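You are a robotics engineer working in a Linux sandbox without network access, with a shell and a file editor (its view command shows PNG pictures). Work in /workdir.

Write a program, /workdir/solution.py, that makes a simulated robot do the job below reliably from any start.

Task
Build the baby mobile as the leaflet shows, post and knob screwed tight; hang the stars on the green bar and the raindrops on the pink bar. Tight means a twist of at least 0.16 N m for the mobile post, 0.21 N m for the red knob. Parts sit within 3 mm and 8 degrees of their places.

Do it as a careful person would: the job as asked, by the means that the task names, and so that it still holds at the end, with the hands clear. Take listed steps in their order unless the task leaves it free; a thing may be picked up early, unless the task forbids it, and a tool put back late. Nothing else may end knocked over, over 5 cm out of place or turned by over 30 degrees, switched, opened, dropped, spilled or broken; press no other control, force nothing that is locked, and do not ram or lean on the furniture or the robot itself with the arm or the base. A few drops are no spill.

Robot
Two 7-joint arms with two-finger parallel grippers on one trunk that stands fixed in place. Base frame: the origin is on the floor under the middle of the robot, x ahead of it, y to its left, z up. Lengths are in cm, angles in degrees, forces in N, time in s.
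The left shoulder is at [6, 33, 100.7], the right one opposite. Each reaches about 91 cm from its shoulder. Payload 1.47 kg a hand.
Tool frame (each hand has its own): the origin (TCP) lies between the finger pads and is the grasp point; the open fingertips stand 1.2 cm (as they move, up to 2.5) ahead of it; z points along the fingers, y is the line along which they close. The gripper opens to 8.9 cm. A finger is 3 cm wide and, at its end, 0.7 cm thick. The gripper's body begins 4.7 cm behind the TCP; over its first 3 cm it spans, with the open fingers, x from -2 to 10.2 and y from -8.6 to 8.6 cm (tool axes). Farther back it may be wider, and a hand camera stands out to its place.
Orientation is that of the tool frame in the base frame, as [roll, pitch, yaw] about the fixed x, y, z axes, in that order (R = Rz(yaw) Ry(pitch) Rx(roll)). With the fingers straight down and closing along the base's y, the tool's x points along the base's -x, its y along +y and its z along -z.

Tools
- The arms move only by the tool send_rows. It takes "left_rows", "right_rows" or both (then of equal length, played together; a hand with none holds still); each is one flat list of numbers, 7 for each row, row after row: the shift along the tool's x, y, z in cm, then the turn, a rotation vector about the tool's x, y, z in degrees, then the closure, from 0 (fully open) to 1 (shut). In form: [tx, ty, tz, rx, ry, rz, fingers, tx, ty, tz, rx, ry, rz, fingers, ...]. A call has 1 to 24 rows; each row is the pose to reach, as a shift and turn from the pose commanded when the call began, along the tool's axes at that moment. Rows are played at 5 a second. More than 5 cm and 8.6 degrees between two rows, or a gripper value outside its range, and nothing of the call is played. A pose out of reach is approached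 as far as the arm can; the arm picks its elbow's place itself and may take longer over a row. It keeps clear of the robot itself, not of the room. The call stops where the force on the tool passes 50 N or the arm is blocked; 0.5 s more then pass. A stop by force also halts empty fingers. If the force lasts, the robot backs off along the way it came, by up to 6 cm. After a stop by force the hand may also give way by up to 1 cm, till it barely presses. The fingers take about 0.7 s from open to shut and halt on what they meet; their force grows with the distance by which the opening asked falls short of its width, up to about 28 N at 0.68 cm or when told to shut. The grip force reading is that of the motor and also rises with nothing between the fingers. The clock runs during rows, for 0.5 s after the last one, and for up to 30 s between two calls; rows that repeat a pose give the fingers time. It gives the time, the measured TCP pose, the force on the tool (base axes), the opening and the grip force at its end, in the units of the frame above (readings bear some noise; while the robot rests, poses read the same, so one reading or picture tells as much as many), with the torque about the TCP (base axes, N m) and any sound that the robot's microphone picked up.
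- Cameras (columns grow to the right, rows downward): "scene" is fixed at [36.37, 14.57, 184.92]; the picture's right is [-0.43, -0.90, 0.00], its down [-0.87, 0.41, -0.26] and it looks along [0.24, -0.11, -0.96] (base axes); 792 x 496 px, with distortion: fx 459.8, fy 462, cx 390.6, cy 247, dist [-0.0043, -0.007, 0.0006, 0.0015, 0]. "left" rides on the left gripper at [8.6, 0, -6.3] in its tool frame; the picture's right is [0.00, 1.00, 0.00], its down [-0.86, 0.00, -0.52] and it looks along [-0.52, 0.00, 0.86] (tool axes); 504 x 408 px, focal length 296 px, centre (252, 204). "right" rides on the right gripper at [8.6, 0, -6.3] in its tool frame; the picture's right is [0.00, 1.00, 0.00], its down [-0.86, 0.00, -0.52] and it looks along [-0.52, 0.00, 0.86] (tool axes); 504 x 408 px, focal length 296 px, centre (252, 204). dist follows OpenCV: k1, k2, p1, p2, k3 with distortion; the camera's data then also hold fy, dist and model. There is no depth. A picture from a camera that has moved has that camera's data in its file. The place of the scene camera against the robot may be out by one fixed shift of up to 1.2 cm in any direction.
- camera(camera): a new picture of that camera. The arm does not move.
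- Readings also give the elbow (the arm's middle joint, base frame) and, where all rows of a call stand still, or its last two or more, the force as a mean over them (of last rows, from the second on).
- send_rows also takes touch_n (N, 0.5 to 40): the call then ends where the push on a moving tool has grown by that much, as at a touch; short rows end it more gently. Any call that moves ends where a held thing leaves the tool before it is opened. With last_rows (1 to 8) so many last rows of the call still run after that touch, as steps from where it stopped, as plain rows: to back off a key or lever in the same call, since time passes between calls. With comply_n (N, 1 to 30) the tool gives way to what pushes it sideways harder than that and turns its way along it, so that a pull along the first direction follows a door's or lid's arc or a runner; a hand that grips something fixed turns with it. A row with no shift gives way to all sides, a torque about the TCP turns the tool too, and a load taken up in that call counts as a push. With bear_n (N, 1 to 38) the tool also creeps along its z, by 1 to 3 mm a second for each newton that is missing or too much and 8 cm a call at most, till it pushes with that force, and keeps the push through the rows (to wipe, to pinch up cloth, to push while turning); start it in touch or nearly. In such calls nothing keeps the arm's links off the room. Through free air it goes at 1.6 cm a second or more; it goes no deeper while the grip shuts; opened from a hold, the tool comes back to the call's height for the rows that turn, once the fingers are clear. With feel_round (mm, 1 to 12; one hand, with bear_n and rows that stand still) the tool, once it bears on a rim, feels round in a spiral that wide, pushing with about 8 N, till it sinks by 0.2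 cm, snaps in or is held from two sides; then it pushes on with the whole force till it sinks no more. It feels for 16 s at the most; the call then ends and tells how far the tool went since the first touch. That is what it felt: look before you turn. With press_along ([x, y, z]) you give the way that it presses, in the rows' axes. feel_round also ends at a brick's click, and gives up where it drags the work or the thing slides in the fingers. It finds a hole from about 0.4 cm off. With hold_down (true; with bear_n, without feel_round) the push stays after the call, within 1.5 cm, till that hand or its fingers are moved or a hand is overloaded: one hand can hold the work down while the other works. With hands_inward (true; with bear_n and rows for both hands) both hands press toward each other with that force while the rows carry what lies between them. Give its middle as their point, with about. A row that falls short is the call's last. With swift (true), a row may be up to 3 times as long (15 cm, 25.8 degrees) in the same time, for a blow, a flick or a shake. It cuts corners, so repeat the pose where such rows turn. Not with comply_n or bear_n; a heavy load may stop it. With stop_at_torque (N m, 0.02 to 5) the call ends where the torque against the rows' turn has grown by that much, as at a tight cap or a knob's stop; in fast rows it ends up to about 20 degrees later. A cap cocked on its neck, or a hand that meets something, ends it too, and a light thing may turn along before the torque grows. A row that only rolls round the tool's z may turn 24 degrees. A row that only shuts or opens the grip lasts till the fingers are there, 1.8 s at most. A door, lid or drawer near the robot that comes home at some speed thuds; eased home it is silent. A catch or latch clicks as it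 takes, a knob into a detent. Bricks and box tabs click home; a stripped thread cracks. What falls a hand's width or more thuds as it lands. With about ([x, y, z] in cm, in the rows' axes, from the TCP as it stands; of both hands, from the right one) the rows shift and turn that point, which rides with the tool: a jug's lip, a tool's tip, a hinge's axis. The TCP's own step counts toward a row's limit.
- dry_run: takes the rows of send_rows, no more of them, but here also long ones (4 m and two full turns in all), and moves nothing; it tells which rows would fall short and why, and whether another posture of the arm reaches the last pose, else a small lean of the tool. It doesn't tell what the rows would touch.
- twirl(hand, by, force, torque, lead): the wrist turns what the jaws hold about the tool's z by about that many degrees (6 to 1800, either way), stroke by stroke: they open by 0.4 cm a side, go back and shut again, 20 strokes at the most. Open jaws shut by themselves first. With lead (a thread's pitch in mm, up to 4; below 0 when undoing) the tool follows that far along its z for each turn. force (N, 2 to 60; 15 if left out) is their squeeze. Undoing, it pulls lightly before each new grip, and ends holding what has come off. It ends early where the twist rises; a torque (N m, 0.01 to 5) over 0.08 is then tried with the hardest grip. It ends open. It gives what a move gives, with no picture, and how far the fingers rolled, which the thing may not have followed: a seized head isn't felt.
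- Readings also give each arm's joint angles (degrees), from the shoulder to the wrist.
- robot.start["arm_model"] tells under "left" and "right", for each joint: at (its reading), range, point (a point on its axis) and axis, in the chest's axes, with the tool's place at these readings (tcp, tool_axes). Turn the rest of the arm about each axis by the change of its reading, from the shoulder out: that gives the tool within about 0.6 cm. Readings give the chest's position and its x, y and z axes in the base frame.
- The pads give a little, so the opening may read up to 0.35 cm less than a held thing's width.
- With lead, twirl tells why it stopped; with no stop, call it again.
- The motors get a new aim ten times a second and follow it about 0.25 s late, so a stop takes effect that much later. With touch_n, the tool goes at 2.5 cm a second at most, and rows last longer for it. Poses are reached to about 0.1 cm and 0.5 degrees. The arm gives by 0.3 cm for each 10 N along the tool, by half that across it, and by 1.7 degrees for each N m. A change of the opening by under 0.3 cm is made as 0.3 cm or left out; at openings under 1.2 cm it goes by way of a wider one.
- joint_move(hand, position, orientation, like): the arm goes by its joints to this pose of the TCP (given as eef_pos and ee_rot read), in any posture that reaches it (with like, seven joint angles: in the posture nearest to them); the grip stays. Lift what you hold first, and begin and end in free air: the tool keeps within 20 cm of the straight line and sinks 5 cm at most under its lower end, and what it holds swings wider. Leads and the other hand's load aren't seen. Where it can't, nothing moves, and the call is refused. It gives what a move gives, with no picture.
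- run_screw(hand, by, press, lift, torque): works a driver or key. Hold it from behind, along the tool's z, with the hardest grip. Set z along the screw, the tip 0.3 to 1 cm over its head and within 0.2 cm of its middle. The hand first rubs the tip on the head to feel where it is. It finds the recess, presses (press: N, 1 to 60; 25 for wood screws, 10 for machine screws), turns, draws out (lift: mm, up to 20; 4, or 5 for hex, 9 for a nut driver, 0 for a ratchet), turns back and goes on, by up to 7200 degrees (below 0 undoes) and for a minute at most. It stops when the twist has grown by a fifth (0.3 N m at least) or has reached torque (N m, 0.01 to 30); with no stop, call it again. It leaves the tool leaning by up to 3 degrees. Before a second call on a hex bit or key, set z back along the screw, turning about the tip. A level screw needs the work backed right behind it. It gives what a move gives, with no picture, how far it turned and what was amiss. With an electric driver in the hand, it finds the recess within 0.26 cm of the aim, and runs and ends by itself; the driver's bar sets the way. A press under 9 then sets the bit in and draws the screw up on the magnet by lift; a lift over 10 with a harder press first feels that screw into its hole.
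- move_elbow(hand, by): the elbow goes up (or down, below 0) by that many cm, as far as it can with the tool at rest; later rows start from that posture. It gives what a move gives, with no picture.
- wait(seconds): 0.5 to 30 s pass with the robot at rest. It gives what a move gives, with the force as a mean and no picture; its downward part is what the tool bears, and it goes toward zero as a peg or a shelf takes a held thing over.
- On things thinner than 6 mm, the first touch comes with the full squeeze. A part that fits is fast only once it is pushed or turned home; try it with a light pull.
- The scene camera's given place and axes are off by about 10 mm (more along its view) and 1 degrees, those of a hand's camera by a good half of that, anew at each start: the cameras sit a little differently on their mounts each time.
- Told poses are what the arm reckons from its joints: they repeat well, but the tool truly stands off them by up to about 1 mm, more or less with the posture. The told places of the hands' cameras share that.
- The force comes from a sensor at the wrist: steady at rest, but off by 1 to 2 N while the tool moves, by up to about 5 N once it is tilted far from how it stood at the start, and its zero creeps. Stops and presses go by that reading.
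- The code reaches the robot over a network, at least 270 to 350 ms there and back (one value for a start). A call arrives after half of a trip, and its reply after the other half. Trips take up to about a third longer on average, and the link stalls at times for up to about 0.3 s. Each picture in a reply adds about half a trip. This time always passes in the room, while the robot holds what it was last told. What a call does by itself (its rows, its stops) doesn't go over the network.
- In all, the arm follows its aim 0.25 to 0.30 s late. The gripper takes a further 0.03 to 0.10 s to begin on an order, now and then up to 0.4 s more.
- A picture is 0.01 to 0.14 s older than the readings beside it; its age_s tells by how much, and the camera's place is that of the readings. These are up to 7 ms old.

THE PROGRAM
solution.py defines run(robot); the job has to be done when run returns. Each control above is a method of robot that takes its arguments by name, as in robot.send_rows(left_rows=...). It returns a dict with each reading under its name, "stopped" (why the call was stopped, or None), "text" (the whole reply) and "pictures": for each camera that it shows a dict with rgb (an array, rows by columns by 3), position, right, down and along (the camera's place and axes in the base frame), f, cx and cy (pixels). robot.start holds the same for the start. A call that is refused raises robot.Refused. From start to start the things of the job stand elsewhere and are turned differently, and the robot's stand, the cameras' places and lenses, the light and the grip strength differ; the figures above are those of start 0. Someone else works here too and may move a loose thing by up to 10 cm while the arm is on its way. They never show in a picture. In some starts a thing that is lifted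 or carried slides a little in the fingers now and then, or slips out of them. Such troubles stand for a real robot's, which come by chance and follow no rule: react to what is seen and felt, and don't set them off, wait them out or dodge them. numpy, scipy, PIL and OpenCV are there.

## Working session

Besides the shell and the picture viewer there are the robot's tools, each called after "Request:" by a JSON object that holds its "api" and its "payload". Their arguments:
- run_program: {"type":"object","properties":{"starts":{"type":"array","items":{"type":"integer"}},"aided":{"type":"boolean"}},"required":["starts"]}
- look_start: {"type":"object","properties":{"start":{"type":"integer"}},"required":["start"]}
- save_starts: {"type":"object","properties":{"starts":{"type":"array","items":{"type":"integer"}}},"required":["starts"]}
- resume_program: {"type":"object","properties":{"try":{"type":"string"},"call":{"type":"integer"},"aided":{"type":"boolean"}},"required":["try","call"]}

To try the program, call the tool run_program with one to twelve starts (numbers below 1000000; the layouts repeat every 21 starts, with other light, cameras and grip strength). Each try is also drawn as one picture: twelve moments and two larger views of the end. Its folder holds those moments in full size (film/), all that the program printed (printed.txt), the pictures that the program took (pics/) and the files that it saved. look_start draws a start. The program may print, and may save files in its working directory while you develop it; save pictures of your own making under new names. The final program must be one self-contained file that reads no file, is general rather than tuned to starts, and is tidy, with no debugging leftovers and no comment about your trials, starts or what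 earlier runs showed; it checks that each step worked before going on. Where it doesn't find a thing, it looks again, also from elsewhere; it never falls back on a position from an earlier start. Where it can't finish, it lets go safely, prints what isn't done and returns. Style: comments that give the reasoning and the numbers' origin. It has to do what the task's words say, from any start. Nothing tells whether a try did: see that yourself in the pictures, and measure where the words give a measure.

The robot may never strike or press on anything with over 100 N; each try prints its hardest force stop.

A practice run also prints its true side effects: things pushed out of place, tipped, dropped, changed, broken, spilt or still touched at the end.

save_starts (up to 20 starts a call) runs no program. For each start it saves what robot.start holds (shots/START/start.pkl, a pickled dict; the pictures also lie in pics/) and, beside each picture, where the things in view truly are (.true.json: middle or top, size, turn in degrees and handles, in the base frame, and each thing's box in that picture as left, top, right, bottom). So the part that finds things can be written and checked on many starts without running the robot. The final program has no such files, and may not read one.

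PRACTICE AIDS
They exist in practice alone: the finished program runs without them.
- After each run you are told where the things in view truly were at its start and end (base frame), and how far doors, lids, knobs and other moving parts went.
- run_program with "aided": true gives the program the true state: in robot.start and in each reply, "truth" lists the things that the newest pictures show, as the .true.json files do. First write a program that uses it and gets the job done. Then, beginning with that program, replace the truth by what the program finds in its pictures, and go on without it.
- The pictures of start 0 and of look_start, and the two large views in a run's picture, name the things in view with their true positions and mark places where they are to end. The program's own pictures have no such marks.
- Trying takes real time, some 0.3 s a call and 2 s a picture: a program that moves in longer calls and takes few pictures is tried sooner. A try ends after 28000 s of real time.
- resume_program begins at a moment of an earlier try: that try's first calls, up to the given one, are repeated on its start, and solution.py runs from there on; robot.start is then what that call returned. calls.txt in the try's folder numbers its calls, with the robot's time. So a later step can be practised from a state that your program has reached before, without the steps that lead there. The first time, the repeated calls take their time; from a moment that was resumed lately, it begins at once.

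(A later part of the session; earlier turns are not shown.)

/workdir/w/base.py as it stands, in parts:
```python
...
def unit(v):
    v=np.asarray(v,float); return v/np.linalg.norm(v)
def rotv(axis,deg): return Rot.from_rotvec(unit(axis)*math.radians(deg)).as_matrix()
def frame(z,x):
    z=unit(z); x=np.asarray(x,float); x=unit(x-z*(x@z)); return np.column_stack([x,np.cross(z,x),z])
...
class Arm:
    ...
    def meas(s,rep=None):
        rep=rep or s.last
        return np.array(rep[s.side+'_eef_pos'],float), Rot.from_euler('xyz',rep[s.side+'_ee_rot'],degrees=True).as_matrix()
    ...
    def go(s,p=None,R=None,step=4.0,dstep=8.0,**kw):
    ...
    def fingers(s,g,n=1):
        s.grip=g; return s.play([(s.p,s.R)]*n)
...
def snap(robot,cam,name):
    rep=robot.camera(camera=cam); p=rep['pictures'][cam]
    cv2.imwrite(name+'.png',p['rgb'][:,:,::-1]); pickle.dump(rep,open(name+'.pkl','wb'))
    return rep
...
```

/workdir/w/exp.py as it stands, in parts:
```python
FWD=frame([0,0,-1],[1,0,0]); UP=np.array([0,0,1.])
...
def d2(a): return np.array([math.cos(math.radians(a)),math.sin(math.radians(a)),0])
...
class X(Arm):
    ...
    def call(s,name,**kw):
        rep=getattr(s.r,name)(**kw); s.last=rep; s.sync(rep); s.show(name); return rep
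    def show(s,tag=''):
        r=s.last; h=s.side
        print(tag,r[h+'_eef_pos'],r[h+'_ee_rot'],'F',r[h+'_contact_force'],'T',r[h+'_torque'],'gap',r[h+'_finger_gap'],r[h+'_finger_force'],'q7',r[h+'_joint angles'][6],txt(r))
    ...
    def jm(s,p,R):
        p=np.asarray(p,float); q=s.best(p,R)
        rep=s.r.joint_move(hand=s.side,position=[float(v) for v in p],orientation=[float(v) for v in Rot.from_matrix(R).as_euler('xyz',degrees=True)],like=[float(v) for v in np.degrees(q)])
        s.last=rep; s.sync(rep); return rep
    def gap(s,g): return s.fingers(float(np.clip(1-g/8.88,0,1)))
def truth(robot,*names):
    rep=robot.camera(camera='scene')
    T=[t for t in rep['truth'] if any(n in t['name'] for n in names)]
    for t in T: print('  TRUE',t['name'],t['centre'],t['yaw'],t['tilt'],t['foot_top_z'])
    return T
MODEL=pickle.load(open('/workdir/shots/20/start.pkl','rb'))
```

View /workdir/runs/009_start20/film.png

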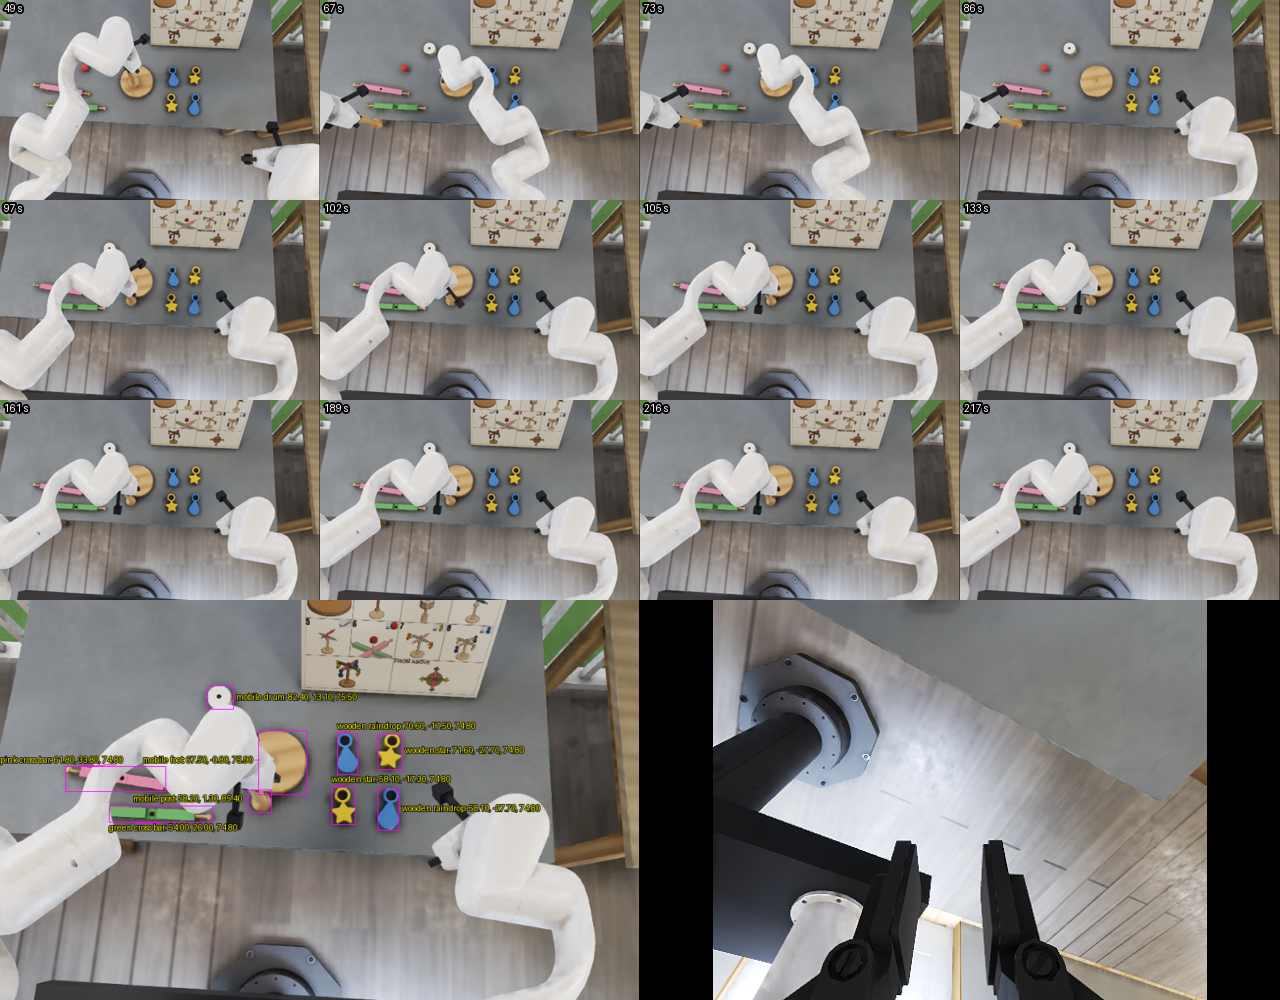

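```bash
cd /workdir && cat > w/e1.py <<'EOF'
def run(robot):
    L=X(robot,'left',MODEL); R=X(robot,'right',MODEL)
    R.jm([35,-45,105],FWD)
    c=np.array([51.2,7.7,75.6]); ax=d2(96)*math.cos(math.radians(3.7))-UP*math.sin(math.radians(3.7))
    nrm=np.cross(np.cross(ax,UP),ax); nrm=unit(nrm)
    z=unit(-nrm-ax); Rg=frame(z,UP)
    g=c+ax*1.0
    p=g-z*0.9+UP*0.9
    L.jm(p-z*8+UP*8,Rg); L.gap(5); L.go(p-z*4); L.go(p,step=1)
    L.fingers(1.0)
    pg,Rg=L.meas()
    b=Rg.T@(c-11.4*ax-pg); a=Rg.T@ax
    L.go(p+UP*15,step=2)
    Q=Rot.align_vectors([UP],[ax])[0].as_matrix(); R2=Q@Rg
    spot=np.array([53,6,74.])
    L.go(spot+UP*2-R2@b,R2,step=2,dstep=5)
    L.go(spot-UP*0.5-R2@b,step=0.15,touch_n=3)
    L.gap(3.2); L.gap(5); L.go(L.p-R2[:,2]*6+UP*3); T=truth(robot,'post')
    c=np.array(T[0]['centre'])
    Rt=frame([0,0,-1],d2(-40))
    L.go([c[0],c[1]+8,102],Rt);L.go([c[0],c[1],102],Rt)
    L.gap(3); L.go([c[0],c[1],94.0],step=1); L.fingers(1.0); L.show('pin')
    L.go(L.p+UP*5.5,step=1); L.go([55,25,100])
    Rt=frame([0,0,-1],d2(28))
    R.go([62,-4,90],Rt); R.gap(2.5); R.go([67.3,-0.8,82],step=2)
    R.go([67.3,-0.8,79.1],step=0.5); R.fingers(1.0); R.show('stud')
    R.go([63,0,R.p[2]],step=0.5); R.show('drag'); R.go([58,1,R.p[2]],step=0.5); R.show('drag')
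    R.gap(2.5); R.go(R.p+UP*10); R.go([40,-35,100])
    T=truth(robot,'foot','post')
    c=np.array(T[0]['centre'])
    L.go([c[0],c[1],99.5],frame([0,0,-1],d2(100))); L.go([c[0],c[1],98.3],step=1); L.show('over'); truth(robot,'foot','post')
    L.go(L.p-UP*2.5,step=0.12,touch_n=3); L.show('touch'); truth(robot,'foot','post')
    for k in range(4):
        rows=[]
        for i in range(1,6): rows+=[0,0,0,0,0,12.*i,1.0]
        L.call('send_rows',left_rows=rows,bear_n=5); truth(robot,'foot','post')
    snap(robot,'left','c0')
    for k in range(4):
        L.call('twirl',hand='left',by=360,force=25,torque=0.25,lead=2); truth(robot,'foot','post')
    snap(robot,'left','c1')
EOF
cat w/base.py w/kin.py w/exp.py w/e1.py > solution.py
```

```text
(no output)
```

Request:
{"api": "run_program", "payload": {"starts": [20], "aided": true}}

```text
start 20: the program ran to its end; ended at 103 s after 54 calls; force stops 0; side effects: none; picture: runs/010_start20/film.png
truly, at the start (base frame, cm): mobile foot middle [67.3, -0.8, 75.9], turned -72.0 degrees; mobile drum middle [82.4, 13.1, 75.5], turned -160.0 degrees; green cross bar middle [54.0, 26.0, 74.8], turned -90.0 degrees; pink cross bar middle [61.8, 33.8, 74.8], turned 83.0 degrees; wooden star middle [58.1, -17.3, 74.8], turned -84.0 degrees; wooden star middle [71.6, -27.7, 74.8], turned -98.0 degrees; wooden raindrop middle [58.1, -27.7, 74.8], turned -95.0 degrees; wooden raindrop middle [70.6, -17.5, 74.8], turned -81.0 degrees; mobile post middle [51.2, 7.7, 75.6], turned 96.0 degrees; red knob middle [72.6, 24.2, 75.4], turned 80.0 degrees
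truly, at the end (base frame, cm): mobile foot middle [58.2, 1.2, 75.9], turned -77.0 degrees; mobile drum middle [82.4, 13.1, 75.5], turned -160.0 degrees; green cross bar middle [54.0, 26.0, 74.8], turned -90.0 degrees; pink cross bar middle [61.8, 33.8, 74.8], turned 83.0 degrees; wooden star middle [58.1, -17.3, 74.8], turned -84.0 degrees; wooden star middle [71.6, -27.7, 74.8], turned -98.0 degrees; wooden raindrop middle [58.1, -27.7, 74.8], turned -95.0 degrees; wooden raindrop middle [70.6, -17.5, 74.8], turned -81.0 degrees; mobile post middle [50.8, 7.4, 85.4], turned -82.0 degrees; red knob middle [72.6, 24.2, 75.4], turned 80.0 degrees
bile post [50.8, 7.4, 85.4] -82.0 0 [74.0, 96.8]
touch [58.21, 1.1, 95.79] [180.0, -0.3, 100.1] F [-0.1, 0.3, -0.2] T [-0.04, 0.0, 0.0] gap 0.0 22.8 q7 129.2 t: 79.4
  TRUE mobile foot [58.2, 1.2, 75.9] -77.0 0 [74.0, 77.7]
  TRUE mobile post [50.8, 7.4, 85.4] -82.0 0 [74.0, 96.8]
send_rows [58.14, 1.13, 94.46] [-179.9, -0.4, 39.7] F [-0.2, -0.1, -0.8] T [0.02, -0.01, -0.01] gap 0.0 22.6 q7 71.8 t: 81.9
  TRUE mobile foot [58.2, 1.2, 75.9] -77.0 0 [74.0, 77.7]
  TRUE mobile post [50.8, 7.4, 85.4] -82.0 0 [74.0, 96.8]
send_rows [58.18, 1.06, 93.3] [-179.7, -0.1, -20.1] F [-0.3, 0.3, -0.7] T [-0.03, -0.04, -0.01] gap 0.0 22.8 q7 14.9 t: 84.4
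  TRUE mobile foot [58.2, 1.2, 75.9] -77.0 0 [74.0, 77.7]
  TRUE mobile post [50.8, 7.4, 85.4] -82.0 0 [74.0, 96.8]
send_rows [58.15, 1.1, 91.97] [-179.8, 0.1, -79.9] F [-0.2, 0.5, 0.5] T [-0.07, -0.02, -0.01] gap 0.0 22.3 q7 -41.6 t: 86.8
  TRUE mobile foot [58.2, 1.2, 75.9] -77.0 0 [74.0, 77.7]
  TRUE mobile post [50.8, 7.4, 85.4] -82.0 0 [74.0, 96.8]
send_rows [58.18, 1.18, 90.81] [179.9, 0.2, -140.0] F [-0.4, 0.2, -0.1] T [-0.03, -0.04, 0.0] gap 0.0 22.3 q7 -98.0 t: 89.2
  TRUE mobile foot [58.2, 1.2, 75.9] -77.0 0 [74.0, 77.7]
  TRUE mobile post [50.8, 7.4, 85.4] -82.0 0 [74.0, 96.8]
twirl [58.2, 1.1, 90.8] [179.9, 0.2, -139.8] F [-0.4, 0.0, -0.1] T [0.0, -0.05, 0.0] gap 0.0 22.9 q7 -97.7 t: 92.7 | fingers rolled: 0.0 | strokes: 0 | stopped: the jaws are shut, and hold nothing
  TRUE mobile foot [58.2, 1.2, 75.9] -77.0 0 [74.0, 77.7]
  TRUE mobile post [50.8, 7.4, 85.4] -82.0 0 [74.0, 96.8]
twirl [58.2, 1.1, 90.8] [179.9, 0.2, -139.8] F [-0.5, 0.0, 0.1] T [0.0, -0.06, 0.0] gap 0.0 22.5 q7 -97.7 t: 95.6 | fingers rolled: 0.0 | strokes: 0 | stopped: the jaws are shut, and hold nothing
  TRUE mobile foot [58.2, 1.2, 75.9] -77.0 0 [74.0, 77.7]
  TRUE mobile post [50.8, 7.4, 85.4] -82.0 0 [74.0, 96.8]
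twirl [58.2, 1.1, 90.8] [179.9, 0.2, -139.8] F [-0.5, 0.0, -0.2] T [0.0, -0.06, 0.0] gap 0.0 22.6 q7 -97.7 t: 98.5 | fingers rolled: 0.0 | strokes: 0 | stopped: the jaws are shut, and hold nothing
  TRUE mobile foot [58.2, 1.2, 75.9] -77.0 0 [74.0, 77.7]
  TRUE mobile post [50.8, 7.4, 85.4] -82.0 0 [74.0, 96.8]
twirl [58.2, 1.1, 90.8] [179.9, 0.2, -139.8] F [-0.5, -0.1, -0.1] T [0.01, -0.07, -0.01] gap 0.0 22.7 q7 -97.7 t: 101.4 | fingers rolled: 0.0 | strokes: 0 | stopped: the jaws are shut, and hold nothing
  TRUE mobile foot [58.2, 1.2, 75.9] -77.0 0 [74.0, 77.7]
  TRUE mobile post [50.8, 7.4, 85.4] -82.0 0 [74.0, 96.8]
```

```bash
cd /workdir && head -16 runs/010_start20/printed.txt | cut -c1-200; cat runs/010_start20/calls.txt | head -34 | tr '\n' ';'
```

```text
STOP stopped in row 17 (left hand): the force on the tool changed by as much as was asked; the commanded pose now lies on the row's line, as far along as the tool got
SHORT t: 28.0 | left hand out of reach, approached as far as the arm can: row 3 (row 3: the arm is stretched; short by 1.2 cm and 0.0 degrees)
  TRUE mobile post [53.1, 6.0, 85.4] -84.0 0 [74.0, 96.8]
pin [53.03, 6.0, 93.97] [179.8, -0.1, -40.0] F [-0.1, -0.3, -0.2] T [0.03, -0.01, 0.0] gap 0.96 27.7 q7 -9.8 t: 37.6
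STOP stopped in row 6 (left hand): the held thing left the tool; the commanded pose is now the measured one
stud [67.21, -0.86, 79.07] [179.8, -0.1, 28.3] F [-0.1, -0.6, 0.1] T [0.08, -0.04, 0.03] gap 0.76 28.5 q7 7.4 t: 54.1
drag [63.01, -0.03, 78.85] [179.8, -0.1, 28.2] F [1.5, -0.8, 0.0] T [0.06, -0.02, -0.03] gap 0.72 28.2 q7 11.5 t: 56.8
drag [58.0, 1.1, 79.01] [179.8, 0.0, 28.2] F [-0.1, 0.0, -1.2] T [0.0, 0.01, 0.0] gap 0.72 27.8 q7 16.6 t: 60.8
  TRUE mobile foot [58.2, 1.2, 75.9] -77.0 0 [74.0, 77.7]
  TRUE mobile post [50.8, 7.4, 85.4] -82.0 0 [74.0, 96.8]
over [58.17, 1.06, 98.29] [180.0, -0.3, 100.1] F [-0.3, 0.3, -0.3] T [-0.05, -0.05, 0.0] gap 0.0 22.5 q7 129.3 t: 73.8
  TRUE mobile foot [58.2, 1.2, 75.9] -77.0 0 [74.0, 77.7]
  TRUE mobile post [50.8, 7.4, 85.4] -82.0 0 [74.0, 96.8]
touch [58.21, 1.1, 95.79] [180.0, -0.3, 100.1] F [-0.1, 0.3, -0.2] T [-0.04, 0.0, 0.0] gap 0.0 22.8 q7 129.2 t: 79.4
  TRUE mobile foot [58.2, 1.2, 75.9] -77.0 0 [74.0, 77.7]
  TRUE mobile post [50.8, 7.4, 85.4] -82.0 0 [74.0, 96.8]
1 3.2 s joint_move;2 5.7 s joint_move;3 7.2 s send_rows;4 8.9 s send_rows;5 10.8 s send_rows;6 12.4 s send_rows;7 14.9 s send_rows;8 19.6 s send_rows;9 23.8 s send_rows;10 25.1 s send_rows;11 26.4 s send_rows;12 28.0 s send_rows;13 28.3 s camera;14 31.1 s send_rows;15 32.4 s send_rows;16 33.7 s send_rows;17 36.4 s send_rows;18 37.6 s send_rows;19 39.9 s send_rows;20 41.8 s send_rows;21 46.1 s send_rows;22 48.6 s send_rows;23 50.7 s send_rows;24 52.8 s send_rows;25 54.1 s send_rows;26 56.8 s send_rows;27 60.8 s send_rows;28 62.9 s send_rows;29 64.3 s send_rows;30 67.5 s send_rows;31 67.8 s camera;32 72.5 s send_rows;33 73.8 s send_rows;34 74.2 s camera;
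```

Request:
{"api": "run_program", "payload": {"starts": [41], "aided": true}}

```text
start 41: the program ran to its end; ended at 198 s after 54 calls; force stops 0; side effects: none; picture: runs/011_start41/film.png
truly, at the start (base frame, cm): mobile foot middle [67.3, -0.8, 75.9], turned -72.0 degrees; mobile drum middle [82.4, 13.1, 75.5], turned -160.0 degrees; green cross bar middle [54.0, 26.0, 74.8], turned -90.0 degrees; pink cross bar middle [61.8, 33.8, 74.8], turned 83.0 degrees; wooden star middle [58.1, -17.3, 74.8], turned -84.0 degrees; wooden star middle [71.6, -27.7, 74.8], turned -98.0 degrees; wooden raindrop middle [58.1, -27.7, 74.8], turned -95.0 degrees; wooden raindrop middle [70.6, -17.5, 74.8], turned -81.0 degrees; mobile post middle [51.2, 7.7, 75.6], turned 96.0 degrees; red knob middle [72.6, 24.2, 75.4], turned 80.0 degrees; leaflet middle [95.9, -27.0, 87.3], turned -90.0 degrees
truly, at the end (base frame, cm): mobile foot middle [57.3, -0.2, 75.9], turned -125.0 degrees; mobile drum middle [82.4, 13.1, 75.5], turned -160.0 degrees; green cross bar middle [54.0, 26.0, 74.8], turned -90.0 degrees; pink cross bar middle [61.8, 33.8, 74.8], turned 83.0 degrees; wooden star middle [58.1, -17.3, 74.8], turned -84.0 degrees; wooden star middle [71.6, -27.7, 74.8], turned -98.0 degrees; wooden raindrop middle [58.1, -27.7, 74.8], turned -95.0 degrees; wooden raindrop middle [70.6, -17.5, 74.8], turned -81.0 degrees; mobile post middle [57.3, -0.2, 87.8], turned -33.0 degrees; red knob middle [72.6, 24.2, 75.4], turned 80.0 degrees
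w's line, as far along as the tool got
touch [58.32, 1.1, 97.79] [-179.8, 0.0, 99.7] F [0.0, -0.8, 0.3] T [0.12, -0.04, 0.0] gap 0.97 27.8 q7 125.6 t: 75.9 | stopped in row 8 (left hand): the force on the tool changed by as much as was asked; the commanded pose now lies on the row's line, as far along as the tool got
  TRUE mobile foot [58.3, 1.1, 75.9] -76.0 0 [74.0, 77.7]
  TRUE mobile post [58.2, 1.1, 89.2] 55.0 0 [77.7, 100.6]
send_rows [58.31, 1.15, 96.88] [-180.0, 0.3, 39.9] F [0.9, 0.0, -2.1] T [0.11, -0.05, -0.01] gap 0.97 28.1 q7 68.5 t: 78.2
  TRUE mobile foot [58.3, 1.1, 75.9] -76.0 0 [74.0, 77.8]
  TRUE mobile post [58.3, 1.1, 88.3] -5.0 0 [76.9, 99.7]
send_rows [58.31, 1.12, 96.86] [-179.9, -0.2, -20.2] F [1.2, 0.5, 4.1] T [0.13, -0.01, 0.03] gap 0.97 28.1 q7 11.5 t: 80.7
  TRUE mobile foot [58.3, 1.1, 75.9] -77.0 0 [74.0, 77.8]
  TRUE mobile post [58.3, 1.1, 88.2] -65.0 0 [76.8, 99.7]
send_rows [58.34, 1.12, 96.84] [-179.9, 0.0, -80.3] F [-0.6, 1.4, 4.1] T [0.14, -0.06, 0.03] gap 0.97 27.9 q7 -45.8 t: 83.1
  TRUE mobile foot [58.3, 1.1, 75.9] -77.0 0 [74.0, 77.8]
  TRUE mobile post [58.3, 1.1, 88.2] -125.0 0 [76.8, 99.6]
send_rows [58.34, 1.13, 96.83] [-179.8, 0.2, -140.2] F [0.6, 0.5, 3.8] T [0.16, 0.09, 0.03] gap 0.97 28.2 q7 -102.7 t: 85.5
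  TRUE mobile foot [58.3, 1.1, 75.9] -77.0 0 [74.0, 77.8]
  TRUE mobile post [58.3, 1.1, 88.2] 175.0 0 [76.8, 99.6]
twirl [58.35, 1.13, 96.66] [179.9, 0.4, -140.5] F [-0.1, -0.5, -0.5] T [0.09, -0.03, -0.01] gap 1.56 0.1 q7 -101.9 t: 113.1 | fingers rolled: 360.0 | strokes: 3
  TRUE mobile foot [58.3, 1.1, 75.9] -77.0 0 [74.0, 77.7]
  TRUE mobile post [58.3, 1.1, 88.1] 175.0 0 [76.7, 99.5]
twirl [58.34, 1.05, 96.52] [-179.8, 0.5, -140.5] F [-0.1, -0.4, -0.5] T [0.07, -0.03, 0.0] gap 1.56 0.1 q7 -101.3 t: 141.2 | fingers rolled: 360.0 | strokes: 3
  TRUE mobile foot [58.3, 1.0, 75.9] -77.0 0 [74.0, 77.7]
  TRUE mobile post [58.3, 1.0, 88.0] 176.0 0 [76.6, 99.4]
twirl [58.29, 1.04, 96.38] [179.9, 0.7, -140.5] F [-0.5, -0.6, -0.1] T [0.11, -0.1, 0.0] gap 1.56 0.1 q7 -100.7 t: 169.0 | fingers rolled: 360.0 | strokes: 3
  TRUE mobile foot [58.3, 1.1, 75.9] -78.0 0 [74.0, 77.7]
  TRUE mobile post [58.3, 1.1, 87.8] 177.0 0 [76.4, 99.2]
twirl [58.29, 0.74, 96.39] [-180.0, 1.1, -140.4] F [-0.1, -1.0, -0.2] T [0.16, -0.03, 0.01] gap 1.56 0.0 q7 -100.0 t: 196.2 | fingers rolled: 360.0 | strokes: 3
  TRUE mobile foot [57.3, -0.2, 75.9] -125.0 0 [74.0, 77.7]
  TRUE mobile post [57.3, -0.2, 87.8] -33.0 0 [76.4, 99.2]
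```

```bash
cd /workdir; tail -9 runs/011_start41/calls.txt | tr '\n' ';'; cat > w/e1.py <<'EOF'
def run(robot):
    L=X(robot,'left',MODEL); R=X(robot,'right',MODEL)
    L.show('start'); T=truth(robot,'foot','post'); c=np.array(T[0]['centre'])
    L.gap(4.0)
    top=T[1]['foot_top_z'][1]
    L.go([c[0],c[1],top-5.8-1.0+2.5],step=0.5,touch_n=4); L.show('down')
    for k in range(2): L.go(R=rotv(UP,110)@L.R)
    L.fingers(1.0); L.show('shaft'); snap(robot,'left','d0')
    for k in range(14):
        rows=[]
        for i in range(1,6): rows+=[0,0,0,0,0,4.*i,1.0]
        rows+=rows[-7:]*3
        rep=L.call('send_rows',left_rows=rows,bear_n=20,stop_at_torque=0.3); truth(robot,'foot','post')
        if abs(rep['left_torque'][2])>0.3: break
    L.call('wait',seconds=2)
    L.call('wait',seconds=2)
EOF
cat w/base.py w/kin.py w/exp.py w/e1.py > solution.py
```

```text
46 113.1 s twirl;47 113.4 s camera;48 141.2 s twirl;49 141.6 s camera;50 169.0 s twirl;51 169.3 s camera;52 196.2 s twirl;53 196.6 s camera;54 197.1 s camera;
```

Request:
{"api": "resume_program", "payload": {"try": "011_start41", "call": 51, "aided": true}}

```text
start 41: the program ran to its end; ended at 219 s after 29 calls; force stops 0; side effects: mob post is still touched; picture: runs/012_start41/film.png
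truly, at the start (base frame, cm): mobile foot middle [67.3, -0.8, 75.9], turned -72.0 degrees; mobile drum middle [82.4, 13.1, 75.5], turned -160.0 degrees; green cross bar middle [54.0, 26.0, 74.8], turned -90.0 degrees; pink cross bar middle [61.8, 33.8, 74.8], turned 83.0 degrees; wooden star middle [58.1, -17.3, 74.8], turned -84.0 degrees; wooden star middle [71.6, -27.7, 74.8], turned -98.0 degrees; wooden raindrop middle [58.1, -27.7, 74.8], turned -95.0 degrees; wooden raindrop middle [70.6, -17.5, 74.8], turned -81.0 degrees; mobile post middle [51.2, 7.7, 75.6], turned 96.0 degrees; red knob middle [72.6, 24.2, 75.4], turned 80.0 degrees; leaflet middle [95.9, -27.0, 87.3], turned -90.0 degrees
truly, at the end (base frame, cm): mobile foot middle [58.3, 1.0, 75.9], turned -78.0 degrees; mobile drum middle [82.4, 13.1, 75.5], turned -160.0 degrees; green cross bar middle [54.0, 26.0, 74.8], turned -90.0 degrees; pink cross bar middle [61.8, 33.8, 74.8], turned 83.0 degrees; wooden star middle [58.1, -17.3, 74.8], turned -84.0 degrees; wooden star middle [71.6, -27.7, 74.8], turned -98.0 degrees; wooden raindrop middle [58.1, -27.7, 74.8], turned -95.0 degrees; wooden raindrop middle [70.6, -17.5, 74.8], turned -81.0 degrees; mobile post middle [58.4, 1.0, 87.8], turned -6.0 degrees; red knob middle [72.6, 24.2, 75.4], turned 80.0 degrees
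184.7
  TRUE mobile foot [58.3, 1.1, 75.9] -78.0 0 [74.0, 77.8]
  TRUE mobile post [58.3, 1.1, 87.8] 159.0 0 [76.4, 99.2]
send_rows [58.34, 1.1, 94.54] [179.1, 0.1, 39.6] F [-6.8, 4.2, 18.7] T [0.34, 0.33, 0.04] gap 2.5 28.1 q7 70.1 t: 187.6
  TRUE mobile foot [58.3, 1.1, 75.9] -78.0 0 [74.0, 77.8]
  TRUE mobile post [58.3, 1.1, 87.8] 139.0 0 [76.4, 99.2]
send_rows [58.34, 1.1, 94.53] [179.2, 0.0, 19.7] F [-7.2, 4.5, 19.0] T [0.11, 0.4, 0.04] gap 2.5 27.6 q7 51.1 t: 190.5
  TRUE mobile foot [58.3, 1.1, 75.9] -78.0 0 [74.0, 77.8]
  TRUE mobile post [58.3, 1.0, 87.8] 119.0 0 [76.4, 99.2]
send_rows [58.35, 1.11, 94.53] [179.2, 0.0, -0.4] F [-7.0, 5.2, 20.2] T [0.03, 0.51, 0.04] gap 2.5 27.9 q7 31.9 t: 193.5
  TRUE mobile foot [58.3, 1.1, 75.9] -78.0 0 [74.0, 77.8]
  TRUE mobile post [58.3, 1.0, 87.8] 99.0 0 [76.4, 99.2]
send_rows [58.37, 1.11, 94.51] [179.2, -0.1, -20.0] F [-6.1, 4.3, 20.5] T [0.12, 0.76, 0.04] gap 2.5 27.3 q7 13.3 t: 196.5
  TRUE mobile foot [58.3, 1.1, 75.9] -78.0 0 [74.0, 77.8]
  TRUE mobile post [58.3, 1.0, 87.8] 79.0 0 [76.4, 99.2]
send_rows [58.38, 1.11, 94.51] [179.2, -0.1, -40.1] F [-5.2, 3.8, 20.4] T [0.35, 0.77, 0.03] gap 2.5 27.6 q7 -5.8 t: 199.4
  TRUE mobile foot [58.3, 1.1, 75.9] -78.0 0 [74.0, 77.7]
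  TRUE mobile post [58.3, 1.0, 87.8] 59.0 0 [76.4, 99.2]
send_rows [58.38, 1.1, 94.5] [179.3, -0.2, -60.5] F [-4.2, 3.3, 20.2] T [0.42, 0.78, 0.03] gap 2.5 27.7 q7 -25.1 t: 202.4
  TRUE mobile foot [58.3, 1.1, 75.9] -78.0 0 [74.0, 77.7]
  TRUE mobile post [58.3, 1.0, 87.8] 39.0 0 [76.4, 99.2]
send_rows [58.38, 1.09, 94.49] [179.4, -0.3, -80.3] F [-3.8, 3.1, 21.1] T [0.44, 0.98, 0.07] gap 2.5 27.8 q7 -43.8 t: 205.3
  TRUE mobile foot [58.3, 1.1, 75.9] -78.0 0 [74.0, 77.8]
  TRUE mobile post [58.3, 1.0, 87.8] 19.0 0 [76.4, 99.2]
send_rows [58.38, 1.06, 94.49] [179.6, -0.4, -99.7] F [-4.1, 3.2, 20.6] T [0.35, 0.95, 0.2] gap 2.5 28.0 q7 -62.2 t: 209.0
  TRUE mobile foot [58.3, 1.1, 75.9] -78.0 0 [74.0, 77.8]
  TRUE mobile post [58.3, 1.0, 87.8] 1.0 0 [76.4, 99.2]
send_rows [58.33, 0.97, 94.48] [-179.5, -0.8, -119.6] F [-6.0, 4.1, 20.4] T [0.09, 0.68, 0.34] gap 2.5 28.0 q7 -81.0 t: 212.9
  TRUE mobile foot [58.3, 1.1, 75.9] -78.0 0 [74.0, 77.8]
  TRUE mobile post [58.3, 1.0, 87.8] -6.0 0 [76.4, 99.2]
wait [58.33, 0.97, 94.48] [-179.5, -0.8, -119.8] F [-6.0, 4.3, 20.4] T [0.1, 0.66, 0.22] gap 2.5 28.2 q7 -81.2 t: 216.3
wait [58.33, 0.97, 94.48] [-179.5, -0.7, -119.9] F [-5.8, 4.2, 20.4] T [0.11, 0.66, 0.17] gap 2.5 27.3 q7 -81.3 t: 219.1
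```

```bash
cd /workdir; cat $(ls -d runs/* | tail -1)/printed.txt | sed 's/TRUE mobile//; s/; the commanded.*//' | cut -c1-230 | paste - - - | cut -c1-330
```

```text
start [58.28, 1.04, 96.37] [179.9, 0.7, -140.5] F [-0.5, -0.7, -0.1] T [0.11, -0.1, -0.01] gap 1.56 0.1 q7 -100.7 taken	   foot [58.3, 1.1, 75.9] -78.0 0 [74.0, 77.7]	   post [58.3, 1.1, 87.8] 177.0 0 [76.4, 99.2]
down [58.3, 1.15, 94.91] [179.8, 0.7, -140.4] F [-0.2, -0.4, -0.1] T [0.08, -0.04, 0.01] gap 3.98 0.0 q7 -100.5 t: 172.9	shaft [58.35, 1.1, 94.91] [179.8, 0.7, 79.6] F [0.7, -0.7, 0.0] T [0.07, -0.02, 0.01] gap 2.5 27.7 q7 108.0 t: 181.8	send_rows [58.35, 1.1, 94.58] [179.3, 0.5, 59.8] F [-7.3, 4.8, 18.9] T [0.21, 0.25, 0.01] ga
   foot [58.3, 1.1, 75.9] -78.0 0 [74.0, 77.8]	   post [58.3, 1.1, 87.8] 159.0 0 [76.4, 99.2]	send_rows [58.34, 1.1, 94.54] [179.1, 0.1, 39.6] F [-6.8, 4.2, 18.7] T [0.34, 0.33, 0.04] gap 2.5 28.1 q7 70.1 t: 187.6
   foot [58.3, 1.1, 75.9] -78.0 0 [74.0, 77.8]	   post [58.3, 1.1, 87.8] 139.0 0 [76.4, 99.2]	send_rows [58.34, 1.1, 94.53] [179.2, 0.0, 19.7] F [-7.2, 4.5, 19.0] T [0.11, 0.4, 0.04] gap 2.5 27.6 q7 51.1 t: 190.5
   foot [58.3, 1.1, 75.9] -78.0 0 [74.0, 77.8]	   post [58.3, 1.0, 87.8] 119.0 0 [76.4, 99.2]	send_rows [58.35, 1.11, 94.53] [179.2, 0.0, -0.4] F [-7.0, 5.2, 20.2] T [0.03, 0.51, 0.04] gap 2.5 27.9 q7 31.9 t: 193.5
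   foot [58.3, 1.1, 75.9] -78.0 0 [74.0, 77.8]	   post [58.3, 1.0, 87.8] 99.0 0 [76.4, 99.2]	send_rows [58.37, 1.11, 94.51] [179.2, -0.1, -20.0] F [-6.1, 4.3, 20.5] T [0.12, 0.76, 0.04] gap 2.5 27.3 q7 13.3 t: 196.5
   foot [58.3, 1.1, 75.9] -78.0 0 [74.0, 77.8]	   post [58.3, 1.0, 87.8] 79.0 0 [76.4, 99.2]	send_rows [58.38, 1.11, 94.51] [179.2, -0.1, -40.1] F [-5.2, 3.8, 20.4] T [0.35, 0.77, 0.03] gap 2.5 27.6 q7 -5.8 t: 199.4
   foot [58.3, 1.1, 75.9] -78.0 0 [74.0, 77.7]	   post [58.3, 1.0, 87.8] 59.0 0 [76.4, 99.2]	send_rows [58.38, 1.1, 94.5] [179.3, -0.2, -60.5] F [-4.2, 3.3, 20.2] T [0.42, 0.78, 0.03] gap 2.5 27.7 q7 -25.1 t: 202.4
   foot [58.3, 1.1, 75.9] -78.0 0 [74.0, 77.7]	   post [58.3, 1.0, 87.8] 39.0 0 [76.4, 99.2]	send_rows [58.38, 1.09, 94.49] [179.4, -0.3, -80.3] F [-3.8, 3.1, 21.1] T [0.44, 0.98, 0.07] gap 2.5 27.8 q7 -43.8 t: 205.3
   foot [58.3, 1.1, 75.9] -78.0 0 [74.0, 77.8]	   post [58.3, 1.0, 87.8] 19.0 0 [76.4, 99.2]	send_rows [58.38, 1.06, 94.49] [179.6, -0.4, -99.7] F [-4.1, 3.2, 20.6] T [0.35, 0.95, 0.2] gap 2.5 28.0 q7 -62.2 t: 209.0
   foot [58.3, 1.1, 75.9] -78.0 0 [74.0, 77.8]	   post [58.3, 1.0, 87.8] 1.0 0 [76.4, 99.2]	send_rows [58.33, 0.97, 94.48] [-179.5, -0.8, -119.6] F [-6.0, 4.1, 20.4] T [0.09, 0.68, 0.34] gap 2.5 28.0 q7 -81.0 t: 212.9
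   foot [58.3, 1.1, 75.9] -78.0 0 [74.0, 77.8]	   post [58.3, 1.0, 87.8] -6.0 0 [76.4, 99.2]	wait [58.33, 0.97, 94.48] [-179.5, -0.8, -119.8] F [-6.0, 4.3, 20.4] T [0.1, 0.66, 0.22] gap 2.5 28.2 q7 -81.2 t: 216.3
wait [58.33, 0.97, 94.48] [-179.5, -0.7, -119.9] F [-5.8, 4.2, 20.4] T [0.11, 0.66, 0.17] gap 2.5 27.3 q7 -81.3 t: 219.1		
```

```bash
cd /workdir && tail -2 runs/012_start41/calls.txt; cat > w/e1.py <<'EOF'
def put(L,robot,off,xy,R,zbot,zend,name):
    # off: TCP minus the bottom centre of the part, tool axes
    L.go(np.r_[xy,zbot+0.6]+R@off,R,step=2); L.show(name+' over'); truth(robot,name); snap(robot,'left',name+'1')
    for k in range(3):
        n=L.p[2]-(zend-0.3+(R@off)[2])
        rep=L.go(L.p-UP*n,step=0.2,touch_n=3); L.show('down'); truth(robot,name,'post')
        if n<0.6 or L.p[2]-(zend+(R@off)[2])<0.15: break
        L.call('send_rows',left_rows=[0,0,0,0,0,0,1.0]*5,bear_n=4,press_along=list(L.R.T@-UP)); truth(robot,name,'post')
    snap(robot,'left',name+'2')
def run(robot):
    L=X(robot,'left',MODEL); R=X(robot,'right',MODEL)
    L.call('send_rows',left_rows=[0,0,-0.5,0,0,0,0.5]*2); L.grip=0.5
    L.go([58.3,1.05,103],step=1); L.go([58,15,103],FWD)
    P=np.array(truth(robot,'post')[0]['centre'])[:2]
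    z=unit(d2(-15)*0.5-UP*0.866); Rg=frame(z,UP)
    c=np.array([82.4,13.1,74]); p=c+UP*3.25-z*0.3
    L.go(p-z*10,Rg); L.gap(7.5); L.go(p,step=1); L.fingers(1.0); L.show('drum'); off=L.R.T@(L.p-c)
    L.go(L.p-z*10,step=2); L.go([62,14,104],step=2); snap(robot,'left','drum0')
    put(L,robot,off,P+[0.12,0],L.R,99.2,93.4,'drum')
    L.gap(7); L.go(L.p+UP*7,step=1); truth(robot,'drum','post')
    Rg=frame([0,0,-1],d2(-90)); c=np.array([54,26,74.]); p=c+[0,0,2.8]
    L.go([54,26,100],Rg); L.gap(4.5); L.go(p+UP*3); L.go(p,step=1); L.fingers(1.0); L.show('green'); off=L.R.T@(L.p-c)
    L.go([54,26,103],step=2); snap(robot,'left','green0')
    put(L,robot,off,P+[0,0.12],L.R,99.2,96.4,'green')
    L.gap(4.5); L.go(L.p+UP*4.5,step=1); T=truth(robot,'green')
    a=83; Rg=frame([0,0,-1],d2(a-180)); c=np.array([61.8,33.8,74.]); p=c+[0,0,2.8]+d2(a)*3.3
    L.go([58,34,100],Rg); L.go(p+UP*3); L.go(p,step=1); L.fingers(1.0); L.show('pink'); off=L.R.T@(L.p-c)
    L.go([55,26,103],step=2); snap(robot,'left','pink0')
    put(L,robot,off,P,frame([0,0,-1],d2(T[0]['yaw']+90+1)),99.2,96.4,'pink')
    L.gap(4.5); L.go(L.p+UP*4.5,step=1); T=truth(robot,'bar','drum','post'); snap(robot,'left','pink3')
    c=np.array([72.6,24.2,74.]); p=c+[0,0,3.0]
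    L.go([60,24,101],FWD); L.gap(5.5); L.go(p+UP*4); snap(robot,'left','knob0'); L.go(p,step=1); L.fingers(1.0); L.show('knob'); off=L.R.T@(L.p-c); snap(robot,'left','knob1')
    L.go([60,24,90],step=2); L.go([55,20,103],frame([0,0,-1],d2(110)),step=2);
    L.go(np.r_[P,99.8]+L.R@off,step=2); truth(robot,'knob','post'); snap(robot,'left','knob2')
    L.go(L.p-UP*2,step=0.12,touch_n=3); L.show('touch'); truth(robot,'knob','post')
    for k in range(3):
        rows=[]
        for i in range(1,8): rows+=[0,0,0,0,0,12.*i,1.0]
        L.call('send_rows',left_rows=rows,bear_n=5); truth(robot,'knob','post')
    snap(robot,'left','knob3')
EOF
cat w/base.py w/kin.py w/exp.py w/e1.py > solution.py
```

```text
79 216.3 s wait
80 219.1 s wait
```

Request:
{"api": "resume_program", "payload": {"try": "012_start41", "call": 80, "aided": true}}

```text
start 41: the program ran to its end; ended at 362 s after 93 calls; force stops 0; side effects: mob knob is still touched; picture: runs/013_start41/film.png
truly, at the start (base frame, cm): mobile foot middle [67.3, -0.8, 75.9], turned -72.0 degrees; mobile drum middle [82.4, 13.1, 75.5], turned -160.0 degrees; green cross bar middle [54.0, 26.0, 74.8], turned -90.0 degrees; pink cross bar middle [61.8, 33.8, 74.8], turned 83.0 degrees; wooden star middle [58.1, -17.3, 74.8], turned -84.0 degrees; wooden star middle [71.6, -27.7, 74.8], turned -98.0 degrees; wooden raindrop middle [58.1, -27.7, 74.8], turned -95.0 degrees; wooden raindrop middle [70.6, -17.5, 74.8], turned -81.0 degrees; mobile post middle [51.2, 7.7, 75.6], turned 96.0 degrees; red knob middle [72.6, 24.2, 75.4], turned 80.0 degrees; leaflet middle [95.9, -27.0, 87.3], turned -90.0 degrees
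truly, at the end (base frame, cm): mobile foot middle [58.9, 1.2, 75.9], turned -84.0 degrees; mobile drum middle [58.8, 1.1, 94.9], turned -160.0 degrees; green cross bar middle [58.8, 1.2, 97.2], turned -95.0 degrees; pink cross bar middle [58.8, 1.1, 97.6], turned 175.0 degrees; wooden star middle [58.1, -17.3, 74.8], turned -84.0 degrees; wooden star middle [71.6, -27.7, 74.8], turned -98.0 degrees; wooden raindrop middle [58.1, -27.7, 74.8], turned -95.0 degrees; wooden raindrop middle [70.6, -17.5, 74.8], turned -81.0 degrees; mobile post middle [58.8, 1.2, 87.8], turned -13.0 degrees; red knob middle [58.7, 1.1, 100.1], turned -65.0 degrees
nged by as much as was asked; the commanded pose now lies on the row's line, as far along as the tool got
down [55.17, 0.97, 99.91] [179.6, -0.5, 1.3] F [0.4, -0.4, 1.0] T [0.08, 0.04, 0.0] gap 2.42 27.8 q7 37.2 t: 321.2 | stopped in row 3 (left hand): the force on the tool changed by as much as was asked; the commanded pose now lies on the row's line, as far along as the tool got
  TRUE pink cross bar [58.4, 1.0, 98.0] -179.0 1 [97.0, 98.9]
  TRUE mobile post [58.4, 1.1, 87.8] -7.0 0 [76.4, 99.2]
send_rows [55.16, 0.94, 99.92] [179.5, -0.2, 1.3] F [-0.6, -0.3, 4.0] T [0.05, -0.02, -0.01] gap 2.42 28.0 q7 37.1 t: 323.6
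  TRUE pink cross bar [58.4, 1.0, 98.0] -179.0 1 [97.0, 98.9]
  TRUE mobile post [58.4, 1.1, 87.8] -7.0 0 [76.4, 99.2]
  TRUE mobile drum [58.4, 1.1, 94.9] -153.0 0 [93.4, 96.4]
  TRUE green cross bar [58.4, 1.1, 97.2] -89.0 0 [96.4, 98.0]
  TRUE pink cross bar [58.4, 1.0, 97.6] -178.0 16 [96.5, 98.8]
  TRUE mobile post [58.4, 1.1, 87.8] -7.0 0 [76.4, 99.2]
knob [72.42, 24.14, 76.76] [179.9, -0.3, -0.3] F [0.3, -0.1, -0.1] T [0.03, 0.0, 0.0] gap 3.12 27.9 q7 8.4 t: 338.6
  TRUE mobile post [58.4, 1.1, 87.8] -7.0 0 [76.4, 99.2]
  TRUE red knob [58.5, 1.1, 101.2] -170.0 0 [99.8, 102.6]
STOP stopped in row 10 (left hand): the force on the tool changed by as much as was asked; the commanded pose now lies on the row's line, as far along as the tool got
touch [58.53, 0.95, 101.88] [180.0, -0.1, 109.9] F [-0.4, 0.0, 0.0] T [0.06, -0.01, 0.0] gap 3.12 27.7 q7 142.1 t: 352.6 | stopped in row 10 (left hand): the force on the tool changed by as much as was asked; the commanded pose now lies on the row's line, as far along as the tool got
  TRUE mobile post [58.4, 1.1, 87.8] -7.0 0 [76.4, 99.2]
  TRUE red knob [58.5, 1.1, 100.5] -171.0 0 [99.1, 101.9]
send_rows [58.52, 1.02, 101.51] [-179.7, 0.1, 26.1] F [-3.2, 1.1, 4.2] T [0.15, 0.08, 0.03] gap 3.12 28.1 q7 61.4 t: 355.4
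  TRUE mobile post [58.5, 1.1, 87.8] -7.0 1 [76.4, 99.2]
  TRUE red knob [58.6, 1.1, 100.1] 104.0 1 [98.7, 101.6]
send_rows [58.69, 1.25, 101.48] [-179.7, -0.1, -57.7] F [0.5, 3.0, 4.6] T [0.04, 0.1, 0.02] gap 3.12 27.5 q7 -19.1 t: 358.1
  TRUE mobile post [58.8, 1.2, 87.8] -11.0 1 [76.4, 99.3]
  TRUE red knob [58.7, 1.1, 100.1] 20.0 1 [98.7, 101.5]
send_rows [58.88, 1.2, 101.45] [-179.9, 0.3, -141.7] F [2.6, 2.1, 5.2] T [0.07, -0.11, 0.02] gap 3.12 28.1 q7 -99.3 t: 360.9
  TRUE mobile post [58.8, 1.2, 87.8] -13.0 1 [76.4, 99.3]
  TRUE red knob [58.7, 1.1, 100.1] -64.0 1 [98.7, 101.5]
```

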